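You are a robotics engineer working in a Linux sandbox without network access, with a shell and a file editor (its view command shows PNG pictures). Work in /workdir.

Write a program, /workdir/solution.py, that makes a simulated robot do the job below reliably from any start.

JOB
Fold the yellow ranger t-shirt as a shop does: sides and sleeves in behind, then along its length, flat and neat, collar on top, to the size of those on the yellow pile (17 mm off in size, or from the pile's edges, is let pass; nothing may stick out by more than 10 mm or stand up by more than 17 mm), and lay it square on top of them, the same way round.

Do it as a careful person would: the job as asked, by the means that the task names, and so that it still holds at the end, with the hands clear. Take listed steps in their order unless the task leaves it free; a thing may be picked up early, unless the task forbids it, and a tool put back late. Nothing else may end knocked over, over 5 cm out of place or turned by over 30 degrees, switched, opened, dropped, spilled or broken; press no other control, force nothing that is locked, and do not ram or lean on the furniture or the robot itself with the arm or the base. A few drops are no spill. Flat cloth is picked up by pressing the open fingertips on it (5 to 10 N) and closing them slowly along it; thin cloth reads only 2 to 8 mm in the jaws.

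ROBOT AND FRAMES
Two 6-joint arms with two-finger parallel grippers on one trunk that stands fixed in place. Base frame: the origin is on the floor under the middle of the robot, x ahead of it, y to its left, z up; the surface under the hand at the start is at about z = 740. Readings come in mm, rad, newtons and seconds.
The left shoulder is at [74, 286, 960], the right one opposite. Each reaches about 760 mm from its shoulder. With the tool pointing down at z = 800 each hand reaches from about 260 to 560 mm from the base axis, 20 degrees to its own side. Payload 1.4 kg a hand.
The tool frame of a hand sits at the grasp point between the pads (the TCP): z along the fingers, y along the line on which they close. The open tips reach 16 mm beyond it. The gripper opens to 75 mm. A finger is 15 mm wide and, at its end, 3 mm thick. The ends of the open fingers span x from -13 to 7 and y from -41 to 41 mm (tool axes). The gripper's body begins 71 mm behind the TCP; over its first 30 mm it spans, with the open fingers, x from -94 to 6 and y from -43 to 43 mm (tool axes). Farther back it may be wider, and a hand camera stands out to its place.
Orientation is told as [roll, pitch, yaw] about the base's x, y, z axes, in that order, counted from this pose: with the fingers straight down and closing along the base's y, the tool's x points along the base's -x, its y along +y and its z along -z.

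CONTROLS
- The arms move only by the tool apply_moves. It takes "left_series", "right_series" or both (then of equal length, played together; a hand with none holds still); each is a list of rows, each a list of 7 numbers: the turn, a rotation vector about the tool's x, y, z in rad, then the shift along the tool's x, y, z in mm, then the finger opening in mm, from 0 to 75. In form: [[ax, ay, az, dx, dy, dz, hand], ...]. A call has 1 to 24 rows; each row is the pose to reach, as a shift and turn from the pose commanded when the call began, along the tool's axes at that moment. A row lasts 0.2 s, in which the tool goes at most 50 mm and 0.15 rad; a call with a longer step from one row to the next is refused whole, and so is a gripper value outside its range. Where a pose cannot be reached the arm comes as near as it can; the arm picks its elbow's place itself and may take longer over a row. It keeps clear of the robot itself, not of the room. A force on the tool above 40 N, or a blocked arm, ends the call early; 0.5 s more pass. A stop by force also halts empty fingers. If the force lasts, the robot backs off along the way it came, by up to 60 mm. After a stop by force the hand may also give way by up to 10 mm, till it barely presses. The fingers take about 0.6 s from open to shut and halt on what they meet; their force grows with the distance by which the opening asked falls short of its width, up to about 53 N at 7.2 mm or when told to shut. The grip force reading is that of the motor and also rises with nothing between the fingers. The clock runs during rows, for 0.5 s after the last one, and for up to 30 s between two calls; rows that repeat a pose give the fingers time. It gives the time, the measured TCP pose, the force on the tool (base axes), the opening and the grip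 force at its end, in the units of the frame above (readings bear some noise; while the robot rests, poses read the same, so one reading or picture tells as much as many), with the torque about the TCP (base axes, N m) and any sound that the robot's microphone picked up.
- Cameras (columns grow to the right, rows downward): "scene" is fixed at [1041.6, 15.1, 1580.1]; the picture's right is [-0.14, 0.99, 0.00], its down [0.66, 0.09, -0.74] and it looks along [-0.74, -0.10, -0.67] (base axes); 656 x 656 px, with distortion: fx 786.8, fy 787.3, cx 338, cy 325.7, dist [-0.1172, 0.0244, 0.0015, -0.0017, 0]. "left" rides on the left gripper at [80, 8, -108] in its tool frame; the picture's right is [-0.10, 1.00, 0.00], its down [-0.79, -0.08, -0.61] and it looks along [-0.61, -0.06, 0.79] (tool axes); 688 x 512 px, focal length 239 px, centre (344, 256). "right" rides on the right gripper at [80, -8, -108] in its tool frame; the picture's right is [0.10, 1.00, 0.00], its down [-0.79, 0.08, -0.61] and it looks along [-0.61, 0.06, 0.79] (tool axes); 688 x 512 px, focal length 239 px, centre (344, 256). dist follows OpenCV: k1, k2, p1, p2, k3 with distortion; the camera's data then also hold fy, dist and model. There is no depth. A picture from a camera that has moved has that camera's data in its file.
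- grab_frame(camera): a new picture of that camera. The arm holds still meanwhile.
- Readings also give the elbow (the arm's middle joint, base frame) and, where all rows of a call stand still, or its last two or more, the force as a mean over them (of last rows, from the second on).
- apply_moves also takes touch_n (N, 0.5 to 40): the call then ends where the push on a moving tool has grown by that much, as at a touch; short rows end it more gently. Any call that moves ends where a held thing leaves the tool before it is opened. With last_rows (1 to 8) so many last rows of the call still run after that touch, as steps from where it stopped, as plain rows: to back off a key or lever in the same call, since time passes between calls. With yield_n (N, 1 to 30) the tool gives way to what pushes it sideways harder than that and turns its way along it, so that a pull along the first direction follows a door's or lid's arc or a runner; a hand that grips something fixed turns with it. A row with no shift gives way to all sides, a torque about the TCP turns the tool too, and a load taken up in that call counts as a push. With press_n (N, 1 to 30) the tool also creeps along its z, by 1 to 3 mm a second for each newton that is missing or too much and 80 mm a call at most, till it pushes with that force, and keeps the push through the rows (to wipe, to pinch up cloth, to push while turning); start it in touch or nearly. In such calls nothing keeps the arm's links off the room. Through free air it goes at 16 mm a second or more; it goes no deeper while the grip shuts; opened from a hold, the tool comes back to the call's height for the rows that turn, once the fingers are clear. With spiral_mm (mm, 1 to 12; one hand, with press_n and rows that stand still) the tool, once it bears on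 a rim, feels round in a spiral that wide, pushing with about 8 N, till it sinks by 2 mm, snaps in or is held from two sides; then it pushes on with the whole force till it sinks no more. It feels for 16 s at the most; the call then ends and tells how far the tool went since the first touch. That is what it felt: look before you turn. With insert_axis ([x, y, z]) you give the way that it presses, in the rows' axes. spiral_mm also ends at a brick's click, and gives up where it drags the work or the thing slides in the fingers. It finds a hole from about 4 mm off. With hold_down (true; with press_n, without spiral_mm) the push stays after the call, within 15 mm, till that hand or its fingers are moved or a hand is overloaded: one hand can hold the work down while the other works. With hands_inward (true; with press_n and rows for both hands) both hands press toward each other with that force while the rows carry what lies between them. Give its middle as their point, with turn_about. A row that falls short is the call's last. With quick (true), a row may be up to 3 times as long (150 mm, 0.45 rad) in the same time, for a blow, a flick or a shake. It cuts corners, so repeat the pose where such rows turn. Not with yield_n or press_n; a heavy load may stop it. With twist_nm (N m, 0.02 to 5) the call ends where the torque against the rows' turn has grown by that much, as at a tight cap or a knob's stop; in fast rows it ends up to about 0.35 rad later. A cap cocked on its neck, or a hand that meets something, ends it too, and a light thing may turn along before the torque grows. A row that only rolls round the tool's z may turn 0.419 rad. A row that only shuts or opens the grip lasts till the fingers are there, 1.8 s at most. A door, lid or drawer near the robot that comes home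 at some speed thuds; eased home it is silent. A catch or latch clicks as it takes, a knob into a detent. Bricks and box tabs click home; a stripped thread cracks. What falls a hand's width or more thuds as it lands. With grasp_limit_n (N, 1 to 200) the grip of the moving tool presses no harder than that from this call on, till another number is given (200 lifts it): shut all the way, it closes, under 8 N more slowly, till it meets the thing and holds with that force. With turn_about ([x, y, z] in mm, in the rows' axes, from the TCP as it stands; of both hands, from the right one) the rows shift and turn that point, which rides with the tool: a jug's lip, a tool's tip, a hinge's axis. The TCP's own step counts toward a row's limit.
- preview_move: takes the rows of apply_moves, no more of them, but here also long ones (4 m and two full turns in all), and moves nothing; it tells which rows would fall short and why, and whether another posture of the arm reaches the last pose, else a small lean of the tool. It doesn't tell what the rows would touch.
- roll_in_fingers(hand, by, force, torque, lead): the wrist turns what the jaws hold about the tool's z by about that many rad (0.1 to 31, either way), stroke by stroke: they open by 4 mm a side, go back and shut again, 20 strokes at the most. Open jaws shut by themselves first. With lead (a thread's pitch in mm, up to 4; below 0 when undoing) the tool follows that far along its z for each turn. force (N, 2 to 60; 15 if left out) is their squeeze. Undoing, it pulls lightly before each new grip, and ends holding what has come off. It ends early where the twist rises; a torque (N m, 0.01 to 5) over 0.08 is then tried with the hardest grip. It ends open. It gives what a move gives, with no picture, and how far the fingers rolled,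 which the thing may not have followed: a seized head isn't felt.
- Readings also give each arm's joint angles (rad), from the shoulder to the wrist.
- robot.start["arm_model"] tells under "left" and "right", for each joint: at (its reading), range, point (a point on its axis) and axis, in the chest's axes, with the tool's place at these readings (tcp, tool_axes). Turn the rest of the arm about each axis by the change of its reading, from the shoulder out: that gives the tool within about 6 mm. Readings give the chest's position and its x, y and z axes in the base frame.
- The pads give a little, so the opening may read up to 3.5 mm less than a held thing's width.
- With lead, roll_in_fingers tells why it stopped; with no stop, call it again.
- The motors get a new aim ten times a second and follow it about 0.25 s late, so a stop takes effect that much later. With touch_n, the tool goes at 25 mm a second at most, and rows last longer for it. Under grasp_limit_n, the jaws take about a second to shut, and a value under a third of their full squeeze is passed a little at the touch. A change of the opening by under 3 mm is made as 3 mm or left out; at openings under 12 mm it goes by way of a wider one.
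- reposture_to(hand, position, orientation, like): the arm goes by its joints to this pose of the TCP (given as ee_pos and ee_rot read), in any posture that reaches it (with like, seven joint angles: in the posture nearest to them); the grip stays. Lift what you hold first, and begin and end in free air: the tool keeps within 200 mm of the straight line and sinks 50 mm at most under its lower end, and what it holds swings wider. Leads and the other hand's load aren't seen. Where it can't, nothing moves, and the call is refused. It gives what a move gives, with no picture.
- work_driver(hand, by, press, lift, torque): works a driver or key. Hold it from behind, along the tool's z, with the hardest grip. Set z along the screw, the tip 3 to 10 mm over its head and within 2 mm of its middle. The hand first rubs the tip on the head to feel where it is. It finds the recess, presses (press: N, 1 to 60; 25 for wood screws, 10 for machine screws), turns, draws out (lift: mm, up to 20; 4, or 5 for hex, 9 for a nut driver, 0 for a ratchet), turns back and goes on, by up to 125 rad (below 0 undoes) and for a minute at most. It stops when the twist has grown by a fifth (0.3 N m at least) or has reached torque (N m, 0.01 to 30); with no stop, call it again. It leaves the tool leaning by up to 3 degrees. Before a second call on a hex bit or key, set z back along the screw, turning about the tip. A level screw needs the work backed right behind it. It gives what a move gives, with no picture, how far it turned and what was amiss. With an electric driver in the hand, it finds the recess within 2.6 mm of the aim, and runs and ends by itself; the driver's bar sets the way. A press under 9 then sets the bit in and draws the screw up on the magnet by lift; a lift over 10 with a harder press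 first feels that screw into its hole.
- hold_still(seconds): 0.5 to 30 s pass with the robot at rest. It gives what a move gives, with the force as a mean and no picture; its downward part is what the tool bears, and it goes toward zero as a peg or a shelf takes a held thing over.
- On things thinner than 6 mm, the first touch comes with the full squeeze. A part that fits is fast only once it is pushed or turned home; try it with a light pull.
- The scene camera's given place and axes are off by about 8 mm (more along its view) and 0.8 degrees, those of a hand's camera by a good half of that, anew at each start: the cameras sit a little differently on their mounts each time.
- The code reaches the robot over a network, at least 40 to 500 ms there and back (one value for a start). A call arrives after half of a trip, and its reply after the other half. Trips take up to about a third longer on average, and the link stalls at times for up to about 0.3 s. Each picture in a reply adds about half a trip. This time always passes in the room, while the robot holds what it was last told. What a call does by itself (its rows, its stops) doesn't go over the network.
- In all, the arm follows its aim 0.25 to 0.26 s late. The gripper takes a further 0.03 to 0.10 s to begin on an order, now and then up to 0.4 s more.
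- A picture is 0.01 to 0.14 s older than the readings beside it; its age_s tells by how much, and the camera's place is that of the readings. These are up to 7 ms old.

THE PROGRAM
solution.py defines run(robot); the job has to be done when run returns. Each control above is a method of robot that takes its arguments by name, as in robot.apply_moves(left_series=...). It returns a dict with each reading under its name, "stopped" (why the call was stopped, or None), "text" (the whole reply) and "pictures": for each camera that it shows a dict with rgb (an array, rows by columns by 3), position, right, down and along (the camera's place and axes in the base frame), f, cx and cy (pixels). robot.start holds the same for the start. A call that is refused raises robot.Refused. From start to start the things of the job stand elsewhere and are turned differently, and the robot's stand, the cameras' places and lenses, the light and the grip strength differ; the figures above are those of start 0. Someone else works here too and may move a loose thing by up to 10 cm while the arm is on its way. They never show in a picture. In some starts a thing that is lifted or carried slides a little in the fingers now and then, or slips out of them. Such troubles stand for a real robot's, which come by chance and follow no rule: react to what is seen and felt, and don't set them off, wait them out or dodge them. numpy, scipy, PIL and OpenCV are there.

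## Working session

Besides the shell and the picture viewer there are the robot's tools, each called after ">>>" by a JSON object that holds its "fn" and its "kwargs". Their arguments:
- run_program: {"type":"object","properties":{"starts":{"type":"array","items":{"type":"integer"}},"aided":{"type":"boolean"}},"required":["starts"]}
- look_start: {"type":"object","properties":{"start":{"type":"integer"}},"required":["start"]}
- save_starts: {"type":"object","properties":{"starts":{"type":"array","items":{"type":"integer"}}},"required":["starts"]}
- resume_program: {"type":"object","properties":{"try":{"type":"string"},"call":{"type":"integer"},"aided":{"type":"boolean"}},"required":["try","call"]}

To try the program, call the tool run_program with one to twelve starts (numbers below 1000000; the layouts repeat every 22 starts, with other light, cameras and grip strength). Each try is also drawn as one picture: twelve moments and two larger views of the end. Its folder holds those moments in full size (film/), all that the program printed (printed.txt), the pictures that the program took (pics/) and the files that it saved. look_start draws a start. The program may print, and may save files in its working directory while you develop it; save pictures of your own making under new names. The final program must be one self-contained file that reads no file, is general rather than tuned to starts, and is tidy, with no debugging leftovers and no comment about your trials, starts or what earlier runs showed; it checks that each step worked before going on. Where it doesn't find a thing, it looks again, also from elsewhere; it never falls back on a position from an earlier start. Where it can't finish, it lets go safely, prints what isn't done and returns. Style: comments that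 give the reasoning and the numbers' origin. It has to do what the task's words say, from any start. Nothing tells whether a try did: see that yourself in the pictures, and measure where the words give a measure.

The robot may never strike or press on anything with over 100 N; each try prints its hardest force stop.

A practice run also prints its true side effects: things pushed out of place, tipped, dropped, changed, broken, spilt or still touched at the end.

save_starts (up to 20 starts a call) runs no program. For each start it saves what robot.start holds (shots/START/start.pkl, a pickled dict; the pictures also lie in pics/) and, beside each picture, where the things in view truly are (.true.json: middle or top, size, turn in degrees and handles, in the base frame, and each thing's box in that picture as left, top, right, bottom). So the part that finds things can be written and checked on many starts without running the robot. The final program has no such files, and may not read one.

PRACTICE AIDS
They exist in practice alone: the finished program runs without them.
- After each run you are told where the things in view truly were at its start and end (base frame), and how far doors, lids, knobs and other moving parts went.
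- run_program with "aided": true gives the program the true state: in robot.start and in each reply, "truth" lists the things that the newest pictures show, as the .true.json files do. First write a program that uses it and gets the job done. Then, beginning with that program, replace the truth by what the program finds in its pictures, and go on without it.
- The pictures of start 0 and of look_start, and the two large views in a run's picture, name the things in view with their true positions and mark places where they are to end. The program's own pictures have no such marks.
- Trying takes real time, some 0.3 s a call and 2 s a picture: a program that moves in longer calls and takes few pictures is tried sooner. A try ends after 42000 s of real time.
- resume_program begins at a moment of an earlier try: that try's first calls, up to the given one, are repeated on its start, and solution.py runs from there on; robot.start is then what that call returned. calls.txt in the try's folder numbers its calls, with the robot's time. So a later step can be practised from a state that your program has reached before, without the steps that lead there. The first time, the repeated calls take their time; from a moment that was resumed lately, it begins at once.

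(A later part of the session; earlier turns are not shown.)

```bash
cd /workdir; cat src/d_job.py
```

```text
# ----------------------------------------------------------------------- job

def jaws(hand, frame, place, z, opening=0, share=1):
    """The station that holds a packet's side, with its lower fingertip at a place in the frame.

    The hand leans 55 degrees, which leaves the cloth almost level, and points 55 degrees
    inward, which keeps its camera clear of the packet and of the trunk."""
    k = np.r_[frame.at(*place), z, frame.angle, unit(frame.angle - hand.side * rad(55)) * rad(55) * share]
    k[:3] -= hand.side * pose_of(k)[1][:, 1] * opening / 2
    return k


class Job:
    def __init__(self, robot):
        self.rig = Rig(robot)
        self.views = [View(hand, robot.start['pictures'][hand.name]) for hand in self.rig.hands]
        self.pile = self.home = None
        self.pile_top = PILE_TOP

    # ---- finding things

    def find_shirt(self):
        """Find the spread shirt, and calibrate both hands on it."""
        rig = self.rig
        guess = SPREAD.search(self.views[:2], TABLE)[0].at(220, 0)
        for spot in (np.clip(guess, (380, -200), (540, 200)), (450, 0), (450, 200), (450, -200)):
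            for hand in rig.hands:
                hand.recalibrate(NO_ERROR)
            views = [rig.look(hand, np.array(spot, float), rad(-75 * hand.side)) for hand in rig.hands]
            shirt, score = SPREAD.search(views, TABLE)
            D.say('search', shirt, score)  #dev
            if score < 0.5:
                continue
            shirt, _ = calibrate(views, shirt)
            # Views from several sides and heights tell the joints' offsets apart.
            for hand in rig.hands[::-1]:
                for a, b, yaw, distance in ((200, 0, 45, 440), (60, 120, 10, 270), (320, 150, -60, 270)):
                    views.append(rig.look(hand, shirt.at(a, b * hand.side), rad(yaw * hand.side), distance))
            shirt, miss = calibrate(views, shirt)
            D.say('first fit', shirt, miss)  #dev
            # Sound views fit within 2 mm. A single odd one is left out; several mean that the shirt was moved.
            if miss > 2.2:
                views = min(combinations(views, len(views) - 1), key=lambda rest: calibrate(rest, shirt)[1])
                shirt, miss = calibrate(views, shirt)
            seen = SPREAD.fit(shirt, *map(np.vstack, zip(*(view.outline(TABLE)[:2] for view in views))), reach=())[1]
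            D.say('shirt', shirt, 'seen', seen, 'miss', miss, *[norm(h.error / ERROR_SPREAD).round(1) for h in rig.hands])  #dev
            if seen > 0.85 and miss < 4:
                self.shirt, self.views = shirt, [*self.views[:2], *views]
                self.taken = shirt.world((SHIRT - [220, 0]) * 1.1 + [220, 0])
                return
        raise Failed('the spread shirt was not found')

    def find_pile(self, expected=None):
        """Find the pile and the way its collars point, if need be near the frame expected for its middle."""
        z, ignore = self.pile_top - 12, [self.taken]
        spot = (expected or ON_PILE.search(self.views, z, ignore)[0]).origin
        for spot, yaw in ((spot, 0), (spot, -50), ((400, -450), 50), ((400, -650), 0)):
            view = self.rig.look(self.rig.right, np.array(spot, float), rad(yaw), 380, z)
            rough, score = ON_PILE.search([view], z, ignore)
            if score > 0.5 and norm(rough.origin - spot) > 40:
                view = self.rig.look(self.rig.right, rough.origin, rad(yaw), 380, z)
                rough, score = ON_PILE.search([view], z, ignore)
            printed = view.print_middle(rough.origin, self.pile_top)
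            D.say('pile search', rough, score, printed)  #dev
            if score < 0.6 or printed is None:
                continue
            points, normals, _ = view.outline(z)
            near = (abs(rough.local(points)) < 140).all(1) & ((normals * (points - rough.origin)).sum(1) > 50)
            try:
                pile = Oblong(points[near], normals[near], rough.angle)
                # The print lies off the middle, away from the collar.
                pile = Oblong(points[near], normals[near], expected.angle if expected else bearing(pile.middle.origin - printed))
            except Failed:
                continue
            D.say('pile', pile, pile.local(printed).round())  #dev
            if (abs([pile.length, pile.width] - FOLDED) < 32).all():
                self.pile, self.printed = pile, printed
                return
        raise Failed('no neat pile is to be seen')

    def find_things(self):
        self.find_shirt()
        self.find_pile()

    def shirt_edge(self, view, z, xy, reach):
        """Points and normals of the cloth's edge round a place, without those of the pile."""
        points, normals, _ = view.outline(z)
        off_pile = np.ones(len(points), bool)
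        for height in (TABLE, (TABLE + PILE_TOP) / 2, PILE_TOP):
            q = self.pile.local(view.on_plane(view.edge, height)) - [FOLDED[0] / 2, 0]
            off_pile &= (abs(q) > FOLDED / 2 + 15).any(1)
        keep = off_pile & (norm(points - xy) < reach)
        return points[keep], normals[keep]

    def measure(self, name, expected, length, z, looks):
        """The outline of the strip or the packet, which must have about that length and the pile's width.

        Each group of looks, (hand, yaw), is judged together; the next is for looking again."""
        xy = expected.at(length / 2, 0)
        for group in looks:
            edges = [self.shirt_edge(self.rig.look(hand, xy, yaw, z=z), z, xy, length / 2 + 120) for hand, yaw in group]
            try:
                found = Oblong(*map(np.vstack, zip(*edges)), expected.angle)
                each = [Oblong(*edge, expected.angle).middle.origin for edge in edges]
                if len(edges) > 1: D.say('each', [Oblong(*e, expected.angle) for e in edges])  #dev
            except Failed:
                continue
            D.say(name, found, [(round(found.side_at(a, 1)), round(found.side_at(a, -1))) for a in (40, length / 2, length - 50)])  #dev
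            # The cloth's thickness alone sets two views about 10 mm apart.
            agreed = norm(each[0] - each[-1]) < 20 or group is looks[-1]
            if agreed and abs(found.length - length) < 45 and abs(found.width - FOLDED[1]) < 45:
                return found
            xy = found.middle.origin
        raise Failed('the folded shirt has not come out in shape')

    def measure_strip(self):
        yaw = (self.shirt.angle - rad(30)) % np.pi - rad(60)
        return self.measure('strip', self.shirt, 430, TABLE + 5, [[(self.rig.right, yaw)], [(self.rig.left, -yaw)]])

    def measure_packet(self):
        # A thick packet looks skewed from one side, so both hands look.
        looks = [[(hand, -hand.side * rad(yaw)) for hand in self.rig.hands] for yaw in (30, -20)]
        return self.measure('packet', self.shirt, 215, TABLE + 10, looks)

    # ---- folding

    def fold_line(self, side):
        """The least awkward grips on one side's fold line: their strain, side, and a station for each hand."""
        rig, shirt = self.rig, self.shirt
        total, grips = 0, {}
        # Each hand grips as near its end of the line, as square to it and as upright as it can.
        # The shoulder's end counts more: cloth beyond that hand droops and rounds the corner off.
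        ends = (((40, 50, 60, 70), 100), ((398, 388, 378, 365, 350, 335), 35))
        for hand, (places, mm_per_rad) in zip((rig.right, rig.left)[::side], ends):
            options = []
            for a, twist, lean in product(places, rad([0, 15, 30]), rad(np.arange(-24, 41, 4))):
                yaw = shirt.angle + side * twist
                k = np.r_[shirt.at(a, side * FOLD_LINE), TABLE, yaw, lean * unit(yaw)]
                beyond = -min(0, hand.slack(k), hand.clearance(moved(k, z=-25)))
                options.append((abs(a - places[0]) / mm_per_rad + twist + 2 * lean**2 + 20 * beyond, k))
            strain, grips[hand] = min(options, key=lambda option: option[0])
            total += strain
        return total, side, grips

    def pinch_up(self, hand, k, opening, anchor=np.zeros(2), least=2.4):
        """Pinch, and try again wider and harder while the jaws read less than the layers wanted."""
        for more in range(4):
            self.rig.pinch({hand: k}, opening + 3 * more, anchor, press=7 + more)
            if hand.gap >= least:
                return
            self.rig.play({hand: [(hand.key, opening)] * 2})
        raise Failed('the fingers got no hold of the cloth')

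    def approach_shirt(self):
        """Choose the first fold line and bring the hem's hand over it, making sure that the shirt still lies there."""
        rig = self.rig
        for _ in range(3):
            _, self.side, grips = min(map(self.fold_line, (1, -1)))
            self.hem_hand, self.collar_hand = hand, _ = grips
            D.say('side', self.side, [(self.shirt.local(k[:2]).round(), np.degrees(k[3:]).round()) for k in grips.values()])  #dev
            k = grips[hand]
            rig.park(self.collar_hand)
            rig.jump(hand, hand.station(k[:2], TABLE + 60, k[3], k[4:]))
            points, normals = self.shirt_edge(rig.view(hand), TABLE, k[:2], 350)
            D.say('THERE', len(points), np.mean(SPREAD.match(self.shirt, points, normals)[0] < 15))  #dev
            if np.sum(SPREAD.match(self.shirt, points, normals)[0] < 15) > 0.5 * len(points):
                return grips
            self.find_things()
        raise Failed('the shirt does not stay where it was seen')

    def lay_face_down(self, grips, inward, aside):
        """Lift the shirt by its fold line till it hangs, and lay it out from the free sleeve on.

        It is laid across the table, where both hands reach all of it."""
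        rig, shirt, side = self.rig, self.shirt, self.side
        a_hem, a_collar = (shirt.local(k[:2])[0] for k in grips.values())
        half, middle = (a_collar - a_hem) / 2, sum(grips.values())[:2] / 2
        pile_edge = max(self.pile.at(a, FOLDED[1] / 2)[1] for a in (0, FOLDED[0]))
        self.work_y = max(0, pile_edge + 272)
        angle = rad(80) * side
        laid = Frame(np.array([490, self.work_y + 5]) - 215 * unit(angle), angle)
        back = side * laid.v
        # The jaws hold 23 mm of cloth, which fall outward when they open.
        end = laid.at(a_hem + half, 0) - back * (FOLD_LINE - 23)
        hang = end + 370 * back
        # Once it is low enough to do so, the collar's hand leans as it did at the pinch: that holds the shoulder out.
        outward = grips[self.collar_hand][4:] @ shirt.u

        def both(steps):
            ways = {hand: [] for hand in grips}
            for xy, share, height in steps:
                yaw = shirt.angle + share * (angle - shirt.angle)
                if 0 < share < 1:
                    # The hem hangs down beside its hand, and must not brush the trunk's beam.
                    xy = np.maximum(xy, [BEAM_EDGE[0] + 45 + (half + a_hem) * np.cos(yaw), -np.inf])
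                leans = ((grips[self.hem_hand][4:] + aside) * (1 - share),
                         outward * np.clip((350 - height) / 150, 0, 1) * unit(yaw))
                for hand, end_a, lean in zip(grips, (-half - 3 * share, half + 3 * share), leans):
                    ways[hand].append(hand.station(xy + end_a * unit(yaw), TABLE + height,
                                                   grips[hand][3] + yaw - shirt.angle, lean))
            return ways

        if not rig.carry(both([(middle + 10 * inward, 0, 50), (middle + 40 * inward, 0.15, 180),
                               ((middle + hang) / 2 + 25 * inward, 0.55, 320), (hang - 45 * back, 0.9, 365), (hang, 1, 365)]),
                         speed=170, dwell=2):
            rig.drop_pinches()
            raise Slipped('the shirt slipped out of the fingers')
        D.say('held', *[hand.gap for hand in grips]); D.shot(rig, 'hangS', 'scene')  #dev
        rig.go(both([(hang + (end + 15 * back - hang) * s, 1, 10 + 310 * (1 - s)) for s in (0.1, 0.25, 0.5, 0.75, 1)]
                    + [(end, 1, 3)]))
        rig.release(rig.hands, -back, sweep=12)
        self.shirt = laid

    def measure_turned(self):
        """Measure the shirt on its face; gives how far the outline of its open half is out of shape at most."""
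        rig, side = self.rig, self.side
        xy = self.shirt.at(215, 140 * side)
        for hand in rig.right, rig.left:
            points, normals = self.shirt_edge(rig.look(hand, xy, self.shirt.angle - side * np.pi / 2, z=TABLE + 2), TABLE + 2, xy, 400)
            D.name('S')  #dev
            open_half = side * self.shirt.local(points)[:, 1] > -45
            shirt, seen = SPREAD.fit(self.shirt, points[open_half], normals[open_half])
            q, n = shirt.local(points) * [1, side], shirt.local(normals + shirt.origin) * [1, side]
            crease = q[(abs(q[:, 0] - 205) < 185) & (n[:, 1] < -0.7) & (q[:, 1] < 0)]
            sleeve = q[(abs(q[:, 0] - 340) < 60) & (q[:, 1] < 300)]
            if seen > 0.2 and min(len(crease), len(sleeve)) > 15:
                break
        else:
            raise Failed('the turned shirt is not to be seen')
        self.shirt = shirt
        # A finger may hide part of the crease, so the points nearest to each end are taken.
        self.crease = np.array([-np.median(crease[np.argsort(abs(crease[:, 0] - a))[:45], 1]) for a in (70, 340)])
        self.sleeve_tip = sleeve[sleeve[:, 1] > sleeve[:, 1].max() - 4].mean(0)
        out_of_shape = cKDTree(q).query(SPREAD.points[SPREAD.points[:, 1] > 30])[0].max()
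        D.say('after S', shirt, 'seen', seen, 'first', np.round(self.crease), 'tip', self.sleeve_tip.round(), 'OUT', round(out_of_shape))  #dev
        return out_of_shape

    def turn_over(self):
        """Pick the shirt up along one fold line and lay it down on its face: that side ends behind."""
        rig, grips = self.rig, self.approach_shirt()
        side, hem_hand, collar_hand = self.side, self.hem_hand, self.collar_hand
        # The near hand leans out of the way of the other arm.
        k, aside = grips[hem_hand], side * self.shirt.v * rad(35)
        self.pinch_up(hem_hand, k, 46)
        rig.go({hem_hand: [hem_hand.station(hem_hand.key[:2], TABLE + 15, k[3], k[4:] + aside)]})
        k = grips[collar_hand]
        rig.jump(collar_hand, collar_hand.station(k[:2], TABLE + 60, k[3], k[4:]))
        self.pinch_up(collar_hand, k, 46)
        self.lay_face_down(grips, -side * self.shirt.v, aside)

    def see_it_flat(self):
        """Measure the turned shirt, and lay it again while it is wrinkled."""
        # Flat, its outline is under 20 mm out of shape. Wrinkles do less harm than giving up, so the last limit is wide.
        for tries, limit in enumerate((24, 24, 45)):
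            if tries:
                self.lay_again()
            if self.measure_turned() < limit and (abs(self.crease - 92) < 28).all():
                return
        raise Failed('the shirt did not come to lie flat on its face')
< truncated lines 260-416 >
...z, tilt in way] for hand, a in held.items()}, speed=120)
        D.extra(rig, 'down')  #dev
        rig.release(rig.hands, -strip.u, sweep=22, opening=30)
        D.extra(rig, 'free')  #dev
        self.shirt = Frame(strip.at(hem + 220, 0), ahead)

    def smooth_out(self):
        """Stroke the upper half outward from its middle with both hands, which draws its wrinkles out."""
        rig, packet = self.rig, self.measure_packet()
        D.name('H0')  #dev

        def station(hand, a, b, z):
            # Near the middle line, the hands clear each other only if they lean well apart.
            return hand.station(packet.at(a, hand.side * b), TABLE + z, packet.angle - hand.side * np.pi / 2,
                                -hand.side * packet.v * rad(38))

        rig.bring({hand: station(hand, 140, 60, 70) for hand in rig.hands})
        # Both strokes lie between the fold and the hem. Aimed 6 mm under the table, the soft arms press with
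        # a few newtons; the hands pull against each other, and lift off before the packet's edges.
        for a in (140, 95):
            rig.go({hand: [station(hand, a, 35, 55)] for hand in rig.hands}, opening=20)
            rig.go({hand: [station(hand, a, b, z) for b, z in ((35, 18), (43, -6), (85, -6))] for hand in rig.hands}, speed=80)
            rig.go({hand: [station(hand, a, b, z) for b, z in ((93, 25), (85, 60))] for hand in rig.hands})

    # ---- onto the pile

    def carrying_ease(self, middle):
        """How well both hands reach the packet's sides on a pile with that middle."""
        fold = Frame(middle.at(-107, 0), middle.angle)
        return min(hand.ease([jaws(hand, fold, (HELD_AT, b * hand.side), PILE_TOP + 10, 35) for b in (58, 120)]
                             + [jaws(hand, fold, (80, 55 * hand.side), PILE_TOP + 90)]) for hand in self.rig.hands)

    def choose_dock(self, home, left_limit):
        """The place for the pile's middle that both hands reach after the shortest and straightest push."""
        if self.carrying_ease(home) > 0.08:
            return home
        arcs = [(length + 1200 * slip**2 + 200 * swing**2, length, slip, swing) for length, slip, swing in product(
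            range(40, 400, 20), rad(np.arange(-20, 21, 5)), rad(np.arange(-48, 49, 8))) if abs(swing) < length / 220]
        for _, length, slip, swing in sorted(arcs):
            dock = Frame(home.origin + length * perp(unit(home.angle + swing / 2 + slip)), home.angle + swing)
            if dock.origin[0] >= min(home.origin[0], 345) and dock.origin[1] < left_limit and self.carrying_ease(dock) > 0.14:
                return dock
        raise Failed('the pile cannot be brought within reach of both hands')

    def push_pile(self, end):
        """Push the pile's middle sideways toward a frame, with both open fingers low on its side, and find it again."""
        rig, hand, start = self.rig, self.rig.right, self.pile.middle
        swing = wrap(end.angle - start.angle)
        along, across = Frame(start.origin, start.angle + swing / 2).local(end.origin)
        face = -np.sign(across)
        # The fingers straddle the line on which the table's friction acts; it has a lever of some 80 mm against turning.
        a = np.clip((80**2 * swing + face * FOLDED[1] / 2 * along) / across - 8, -50, 35)

        def beside(way, share, gap=0, z=0):
            now, over = between(start, end, share), 0
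            for _ in range(3):
                k = np.r_[now.at(a, face * (FOLDED[1] / 2 - 2 + gap + over)), TABLE + 3 + face + z,
                          now.angle + face * way[0], -face * now.v * way[1]]
                if face < 0:
                    k = hand.within_reach(k)
                # A hand that has to lean over a far pile meets its top edge first.
                over = 55 * max(0, face * k[4:] @ now.v)
            # A leaning hand is raised till the lowest corner of its fingertips clears the table.
            return moved(k, z=25 * abs(k[4:] @ now.u) + 9 * way[1])

        def reached(way):
            return list(takewhile(lambda share: hand.ease([beside(way, share)]) > -0.02, np.linspace(0, 1, 9)))

        # The fingers' straight edges face the pile as far as the wrist can turn. Their other
        # edges sweep out to the hand's body, so with those the hand leans well back.
        way = (np.pi / 2, 0)
        if face > 0 and max(reached(way), default=0) < min(1, 45 / abs(across)):
            way = (-np.pi / 2, rad(40))
        shares = reached(way)
        if len(shares) < 2:
            raise Failed("the pile's side is out of reach")
        D.say('PUSH', start, end, 'a', round(a), 'way', np.degrees(way), 'to', shares[-1], 'lean', np.degrees(beside(way, 0, 28)[4:]).round())  #dev
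        rig.jump(hand, hand.within_reach(beside(way, 0, 28, 100)))
        rig.go({hand: [beside(way, 0, 28, 10)]}, opening=75, speed=100)
        rig.go({hand: [beside(way, 0, 28), beside(way, 0, 5)]}, speed=60)
        # The joints' friction leaves the tips up to a centimetre off in height, and the lowest shirt is only 21 mm thick.
        rise = 0.6 * np.clip((hand.key - hand.where())[2], -8, 8)
        rig.go({hand: [beside(way, share, 0, rise) for share in shares[1:]]}, speed=80)
        rig.go({hand: [beside(way, shares[-1], 30, 8), hand.within_reach(beside(way, shares[-1], 35, 110))]})
        self.pile.middle = between(start, end, shares[-1])
        self.find_pile(self.pile.middle)
        D.piles('pushed')  #dev

    def bring_pile_near(self):
        """Where both hands cannot reach over the pile, push it nearer for the time being."""
        self.packet = self.measure_packet()
        D.name('H')  #dev
        if VARS.get('STOP') == 'H': raise Failed('stop')  #dev
        self.taken = self.packet.world(np.array([(-20, 120), (240, 120), (240, -120), (-20, -120)]))
        self.find_pile(self.pile.middle)
        self.home = self.pile.middle
        # The right hand needs some 90 mm between the two to get low beside the packet.
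        dock = self.choose_dock(self.home, self.packet.middle.origin[1] - FOLDED[1] - 96)
        D.say('DOCK', self.home, dock)  #dev
        if dock is not self.home:
            self.push_pile(dock)

    def let_go_sides(self, held, frame, z):
        """The upper finger opens while the lower one stays, then that one is drawn out from under the edge."""
        off = {hand: hand.key - jaws(hand, frame, place, z) for hand, place in held.items()}
        self.rig.play({hand: [(off[hand] + jaws(hand, frame, place, z, width - 8), width) for width in (22, 38, 38)]
                       for hand, place in held.items()})
        self.rig.go({hand: [hand.within_reach(off[hand] + jaws(hand, frame, place + [0, back * hand.side], z + rise, 30))
                            for back, rise in ((20, 0), (50, 3), (60, 10), (65, 60))] for hand, place in held.items()}, speed=120)

    def grip_side(self, hand):
        """Pinch both halves of one side of the packet; gives the place that is held."""
        rig, packet = self.rig, self.packet
        out = hand.side * packet.v
        edge = packet.at(HELD_AT, packet.side_at(HELD_AT, hand.side))
        # One fingertip lands on the packet, the other on the table, about a centimetre lower.
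        for depth, step in ((42, 9), (46, 5), (44, 13), (50, 7)):
            opening = depth + 13
            attitude = hand.station(edge - (depth + 15) * out, TABLE + 20, packet.angle,
                                    -out * np.arctan2(step, opening), level=True)[3:]
            rig.jump(hand, np.r_[edge, TABLE + 70, attitude])
            edge = edge + (rig.view(hand).edge_beyond(edge, out, TABLE + 3) or 0) * out
            rig.pinch({hand: np.r_[edge - (depth - opening / 2) * out, TABLE + 4, attitude]}, opening, -out, step=step)
            place = packet.local(edge - (depth - 4) * out)
            rig.go({hand: [hand.within_reach(jaws(hand, packet, place, TABLE + z, share=share))
                           for z, share in ((25, 0.5), (40, 0.9))]}, speed=100)
            # This gives the arm a fresh aim, free of what the push has added to it.
            rig.jump(hand, hand.key)
            rig.go({hand: [hand.within_reach(jaws(hand, packet, place, TABLE + 12))]}, speed=100)
            D.say('SIDE', hand.name[0], hand.gap)  #dev
            # The upper half alone reads under 5 mm in the jaws.
            if hand.gap > 4.9:
                return place
            self.let_go_sides({hand: place}, packet, TABLE + 12)
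        raise Failed('the fingers got no hold of the folded shirt')

    def lay_on_pile(self):
        """Hang the packet from its sides near the collar, and lay it down on the pile from the fold on.

        It must not be dragged there: the pile's top shirt would go along."""
        rig, packet = self.rig, self.packet
        rig.park(rig.left)
        # Each hand aims 6 mm wide, which keeps the packet taut between the soft arms.
        held = {hand: self.grip_side(hand) + [0, 6 * hand.side] for hand in (rig.right, rig.left)}
        # The print gives the place of the pile's top shirt best. The left hand, reaching
        # far across, sags back by some 5 mm, which the turn makes up for.
        middle = Frame(self.printed - PRINT_AT * self.pile.u, self.pile.angle - rad(4.5))
        self.goal = goal = Frame(middle.at(2 - packet.length / 2, -sum(held.values())[1] / 2), middle.angle)

        def both(steps):
            return {hand: [hand.within_reach(jaws(hand, between(packet, goal, share), place - [behind, 0], z))
                           for share, behind, z in steps] for hand, place in held.items()}

        high = PILE_TOP + HELD_AT + 30
        if not rig.carry(both([(0, 0, TABLE + 30), (0, 30, TABLE + 110), (0, 80, high), (0.33, 90, high), (0.67, 100, high),
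                               (1, HELD_AT - 45, high)]), speed=130, dwell=3):
            self.let_go_sides(held, packet, TABLE + 12)
            self.packet = self.measure_packet()
            raise Slipped('the folded shirt slipped out of the fingers')
        D.shot(rig, 'hang', 'scene'); D.say('held', rig.left.gap, rig.right.gap)  #dev
        # The hanging fold touches down just inside the pile's edge, and the rest rolls out from there.
        # The lower fingers end half the packet's thickness above the pile.
        rest = PILE_TOP + 10
        rig.go(both([(1, (HELD_AT - 10) * s, rest + 8 + (HELD_AT - 15) * s) for s in (0.88, 0.7, 0.5, 0.25, 0.1)]), speed=100)
        miss = {hand: np.clip((hand.key - hand.where())[:3], -8, 8) for hand in held}
        rig.go({hand: [moved(k, 0.7 * miss[hand][:2], 0.5 * miss[hand][2])]
                for hand, (k,) in both([(1, 0, rest)]).items()}, speed=60)
        D.say('AT', *[(goal.local(h.where()[:2]) - held[h]).round() for h in rig.hands], *[round(h.where()[2] - PILE_TOP) for h in rig.hands])  #dev
        # A finger that has met the pile early is eased off it.
        rig.go({hand: [moved(hand.key, z=max(0, (hand.where() - hand.key)[2] - 6))] for hand in held})
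        self.let_go_sides(held, goal, rest)
        self.pile_top += 21

    def pat_flat(self):
        """Press the air out of the folds with the open fingertips, and see that the pile is still neat."""
        rig, hand = self.rig, self.rig.right
        D.placed(self, 'one')  #dev
        spots = [(a, -55) for a in (166, 118, 70, 22)] + [(a, 55) for a in (22, 70, 118, 166)]
        stations = [moved(hand.station(self.goal.at(a, b), PILE_TOP + 62, self.goal.angle, level=True), z=-62) for a, b in spots]
        rig.jump(hand, moved(stations[0], z=60))
        rig.go({hand: [moved(k, z=z) for k in stations for z in (50, 20, -2, 20, 50)]}, opening=50, speed=120)
        D.placed(self, 'pat')  #dev
        below = self.printed
        self.find_pile(self.pile.middle)
        # A shirt that lies square and the same way round has its print over that of the one below.
        if norm(self.printed - below) > 35:
            raise Failed('the shirt does not lie square on the pile')

    def put_pile_back(self):
        """Push the pile home again, in as many goes as the wrist needs."""
        for _ in range(4):
            if not self.home or self.pile.middle.local(self.home.origin)[1] > -15:
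                break
            self.push_pile(self.home)
        D.piles('end')  #dev
        if self.home and norm(self.pile.middle.origin - self.home.origin) > 45:
            raise Failed('the pile is not back in its place')

    def let_go(self):
        """Set down whatever the hands hold, and open them."""
        rig = self.rig
        shut = [hand for hand in rig.hands if hand.opening == 0]
        if shut:
            over_pile = any(norm(hand.key[:2] - self.pile.middle.origin) < 200 for hand in shut)
            z = (self.pile_top if over_pile else TABLE) + 20
            rig.go({hand: [hand.within_reach(moved(hand.key, z=min(0, z - hand.key[2])))] for hand in shut}, speed=80)
            rig.play({hand: [(hand.key, 40)] * 3 for hand in shut})

    def clear_hands(self):
        low = [hand for hand in self.rig.hands if hand.key[2] < self.pile_top + 60]
        if low:
            self.rig.go({hand: [hand.within_reach(moved(hand.key, z=80))] for hand in low})
        for hand in self.rig.hands:
            self.rig.park(hand)


def insist(step):
    """Do a step, anew if the cloth slips, three times at most."""
    for _ in range(2):
        try:
            return step()
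        except Slipped as slip:
            print('Trying again: %s.' % slip)
    return step()


def carry_out(robot, steps):
    """Do the steps in turn; at the first that fails, say what is left undone."""
    for i, (step, _) in enumerate(steps):
        try:
            if D.skip(step): continue  #dev
            insist(step)
        except (Failed, robot.Refused) as trouble:
            D.say(traceback.format_exc())  #dev
            print('Not done: %s. Reason: %s.' % (', '.join(name for _, name in steps[i:]), trouble))
            return False
    return True


def run(robot):
    D.patch(robot)  #dev
    job = Job(robot)
    job = D.begin(robot, job)  #dev
    done = carry_out(robot, [
        (job.find_things, 'finding the shirt and the pile'),
        (job.turn_over, 'folding the first side in'),
        (job.see_it_flat, 'laying the shirt flat on its face'),
        (job.fold_second_side, 'folding the second side in'),
        (job.swing_round, 'turning the shirt round'),
        (job.fold_in_half, 'folding it along its length'),
        (job.smooth_out, 'smoothing it'),
        (job.bring_pile_near, 'getting at the pile'),
        (job.lay_on_pile, 'laying the shirt on the pile'),
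        (job.pat_flat, 'leaving it flat and square')])
    if not done:
        carry_out(robot, [(job.let_go, 'letting go'), (job.clear_hands, 'clearing the hands')])
    done &= carry_out(robot, [(job.put_pile_back, 'putting the pile back')])
    done &= carry_out(robot, [(job.clear_hands, 'clearing the hands')])
    if done:
        print('The shirt lies folded on the pile.')
```

```bash
cd /workdir; sed -n 256,420p src/d_job.py
```

```text
                self.lay_again()
            if self.measure_turned() < limit and (abs(self.crease - 92) < 28).all():
                return
        raise Failed('the shirt did not come to lie flat on its face')

    def lay_again(self):
        """Hang the turned shirt up by its crease, so that its wrinkles fall out, and lay it down anew."""
        rig, shirt, back = self.rig, self.shirt, self.side * self.shirt.v
        edges = {hand: shirt.at(a, -self.side * b)
                 for hand, a, b in zip((self.hem_hand, self.collar_hand), (40, 390), self.crease)}

        def stations(inside, heights):
            return {hand: hand.station(edge + inside * back, heights[hand], shirt.angle) for hand, edge in edges.items()}

        # The crease lies too far out for a level pinch, so two fingertips draw it nearer first.
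        rig.bring(stations(20, dict.fromkeys(edges, TABLE + 60)))
        heights = rig.touch_down(stations(20, dict.fromkeys(edges, TABLE + 3)), load=10, opening=13)
        rig.go({hand: [k] for hand, k in stations(125, heights).items()}, speed=120)
        rig.go({hand: [k] for hand, k in stations(115, dict.fromkeys(edges, TABLE + 60)).items()})
        self.shirt = Frame(shirt.origin + 85 * back, shirt.angle)
        grips = {}
        for hand, edge in edges.items():
            edge = edge + 100 * back
            edge = edge - (rig.view(hand).edge_beyond(edge, -back, TABLE + 2, reach=60) or 0) * back
            D.say('edge', hand.name, (edge - edges[hand]) @ back)  #dev
            k = hand.station(edge + 6 * back, TABLE + 1, shirt.angle, back * rad(3), level=True)
            self.pinch_up(hand, k, 38, back)
            grips[hand] = moved(k, 19 * back)
        self.lay_face_down(grips, back, 0)

    def fold_second_side(self):
        """Fold the near side and its sleeve over the back, to the width of the pile's shirts."""
        rig, side, shirt, tip = self.rig, self.side, self.shirt, self.sleeve_tip
        out = side * shirt.v
        folds = np.clip(FOLDED[1] - self.crease - [5, 2], 80, 110)
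        edges = {self.hem_hand: shirt.at(35, side * 166), self.collar_hand: shirt.at(tip[0] - 10, side * (tip[1] - 8))}
        held, yaws = {}, {self.hem_hand: shirt.angle, self.collar_hand: shirt.angle - side * np.pi}
        rig.bring({hand: hand.station(edge - 10 * out, TABLE + 60, yaws[hand]) for hand, edge in edges.items()})
        for hand, edge in edges.items():
            offset = rig.view(hand).edge_beyond(edge, out, TABLE)
            D.say('edge', hand.name, offset)  #dev
            # No more than 30 mm of the edge go into the jaws: so short a piece springs flat again.
            held[hand] = edge + ((offset or 0) - 30) * out
            self.pinch_up(hand, hand.station(held[hand] + 20 * out, TABLE, yaws[hand], level=True), 40, -out, least=1.5)
        ways = {}
        # Each hand goes over a flattened half circle round the fold, so that the cloth stays slack.
        for (hand, xy), fold, rest in zip(held.items(), folds, (4, 9)):
            a, b = shirt.local(xy) * [1, side]
            radius = b - fold
            ways[hand] = [hand.station(shirt.at(a, side * (fold + radius * np.cos(np.pi * s) + 4 * s)),
                                       TABLE + rest * s + (0.6 * radius + 8) * np.sin(np.pi * s), yaws[hand])
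                          for s in np.linspace(0.2, 1, 8)]
        if not rig.carry(ways, speed=120):
            rig.release(rig.hands, out, sweep=22)
            raise Slipped('the side slipped out of the fingers')
        rig.release(rig.hands, -out, sweep=22)

    def swing_round(self):
        """Slide the strip round under two fingertips, till the collar points at the robot."""
        rig, side = self.rig, self.side
        strip = self.measure_strip()
        D.name('B')  #dev
        if VARS.get('STOP') == 'B': raise Failed('stop')  #dev
        # The cloth lags some 10 degrees behind the fingers.
        angle, lag = rad(186) * side, rad(10) * side
        goal = np.array([460, max(38 + 7 * side, self.work_y - 22)])

        def ends(s, heights):
            now = Frame(strip.at(215, 0) * (1 - s) + goal * s, strip.angle + (angle - strip.angle) * s)
            stretch = 4 * min(4 * s, 1)
            collar, hem = self.collar_hand, self.hem_hand
            return {collar: collar.station(now.at(160 + stretch, 0), heights[collar], now.angle - side * np.pi,
                                           (0, -side * rad(15) * s)),
                    hem: hem.station(now.at(-180 - stretch, 0), heights[hem],
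                                     strip.angle - side * np.pi / 2 + (angle - strip.angle) * 0.7 * s)}

        stations = ends(0, {self.collar_hand: TABLE + 6, self.hem_hand: TABLE + 2})
        rig.bring({hand: moved(k, z=60) for hand, k in stations.items()})
        heights = rig.touch_down(stations, load=10, opening=13)
        steps = [ends(s, heights) for s in np.linspace(0.1, 1, 10)]
        rig.go({hand: [step[hand] for step in steps] for hand in rig.hands}, speed=120)
        rig.go({hand: [hand.within_reach(moved(hand.key, z=70))] for hand in rig.hands})
        self.shirt = Frame(goal - 215 * unit(angle - lag), angle - lag)

    def find_hem(self, strip):
        """Where the middle of the hem has been drawn to, in the strip's frame."""
        views = [self.rig.view(hand) for hand in self.rig.hands]
        D.name('halfH')  #dev
        seen = [view.edge_beyond(strip.at(130, 0), -strip.u, TABLE, reach=70) for view in views]
        if seen == [None, None]:
            raise Failed('the hem is not to be seen')
        a = 130 - np.mean([offset for offset in seen if offset is not None])
        # Each hand sees the corner on its own side from nearly straight above.
        corners = []
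        for view in views:
            q = strip.local(view.outline(TABLE + 3)[0]) * [1, -view.hand.side]
            near = (abs(q - [a, 90]) < [18, 50]).all(1)
            corners.append(np.percentile(q[near, 1], 95) if near.sum() > 9 else strip.width / 2)
        D.say('drawn', seen, a, corners)  #dev
        return a, (corners[1] - corners[0]) / 2

    def fold_in_half(self):
        """Take the shoulders and lay them over onto the hem."""
        rig = self.rig
        strip = self.measure_strip()
        D.name('R')  #dev
        ahead = wrap(strip.angle - np.pi)
        spread = {hand: np.clip(abs(strip.side_at(380, -hand.side)), strip.width / 2 - 8, 100) - 16 for hand in rig.hands}

        def station(hand, a, z, level=False, wider=20, tilt=0, aside=0, lean=33):
            # The hands stand side by side only if they lean apart. In the air they
            # aim wider, as the soft arms give way before the cloth between them is taut.
            return hand.station(strip.at(a, aside - hand.side * (spread[hand] + wider)), z, ahead - hand.side * np.pi / 2,
                                hand.side * strip.v * rad(lean) + strip.u * rad(tilt), level)

        def shoulder(hand):
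            # A sleeve's fold may cut across the corner; then the grip moves in toward the collar.
            view = rig.view(hand)
            for spread[hand] in np.linspace(spread[hand], 62, 5):
                a = 425 + view.cloth_beyond(strip.at(425, -hand.side * spread[hand]), strip.u, TABLE + 2)
                if a > 412:
                    break
            D.say('edge', hand.name, a, spread[hand])  #dev
            return np.clip(a, 400, 440)

        def take(hands, depth, dip, lean):
            # One fingertip lands on the shoulder, the other on the table, some 3 mm lower: hence the dip.
            held.update({hand: shoulder(hand) - depth for hand in hands})
            rig.pinch({hand: station(hand, held[hand] + 20, TABLE + 1, level=True, wider=0, tilt=-dip, lean=lean)
                       for hand in hands}, 40, -strip.u)

        held = {}
        rig.bring({hand: station(hand, 425, TABLE + 60) for hand in rig.hands})
        take(rig.hands, 40 if rig.slips else 32, dip=4, lean=33)
        for hand in rig.hands:
            if hand.name[0] in D.var('F', '') and not rig.slips: hand.gap = 0  #dev
            # Alone, a hand has room to stand nearly upright, which pinches more surely.
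            # Its true tilt is known to a few degrees only, so the tries vary the dip.
            for least, depth, dip in ((2.0, 36, 2), (2.0, 42, 4), (1.4, 46, 0), (1.4, 50, 3)):
                if hand.gap >= least:
                    break
                rig.play({hand: [(hand.key, 40)] * 2})
                rig.go({hand: [moved(hand.key, z=30), station(hand, 425, TABLE + 60)]})
                take([hand], depth, dip, lean=12)
                rig.go({hand: [station(hand, held[hand], TABLE + 12, wider=0)]})
            if hand.gap < 1.4:
                raise Failed('the fingers got no hold of a shoulder')
        D.extra(rig, 'pinched')  #dev
        # Lifting draws the strip nearer, so that the hem comes well within reach. Then the hands go
        # over at 95 mm: higher up a sleeve can hang free and swing out, lower they shove the hem along.
        way = ((25, 85), (85, 170), (45, 140), (0, 105), (-60, 95), (-130, 98))
        if not rig.carry({hand: [station(hand, a + da, TABLE + z) for da, z in way] for hand, a in held.items()}, speed=120):
            rig.release(rig.hands, strip.u, sweep=22, opening=30)
            raise Slipped('a shoulder slipped out of the fingers')
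        hem, astray = self.find_hem(strip)
        D.extra(rig, 'over')  #dev
        # The point at 384 comes to lie on the hem: that gives the pile's length, with the collar beyond the hem.
        # The collar has strayed sideways a third as far as the hem, and the hands make up the rest.
        way = ((70, 95, 3), (15, 53, 8), (0, 18, 10))
        rig.go({hand: [station(hand, hem + 384 - a + da, TABLE + z, tilt=tilt, aside=np.clip(astray, -22, 22) * 2 / 3)
                       for da, z, tilt in way] for hand, a in held.items()}, speed=120)
        D.extra(rig, 'down')  #dev
        rig.release(rig.hands, -strip.u, sweep=22, opening=30)
        D.extra(rig, 'free')  #dev
        self.shirt = Frame(strip.at(hem + 220, 0), ahead)
```

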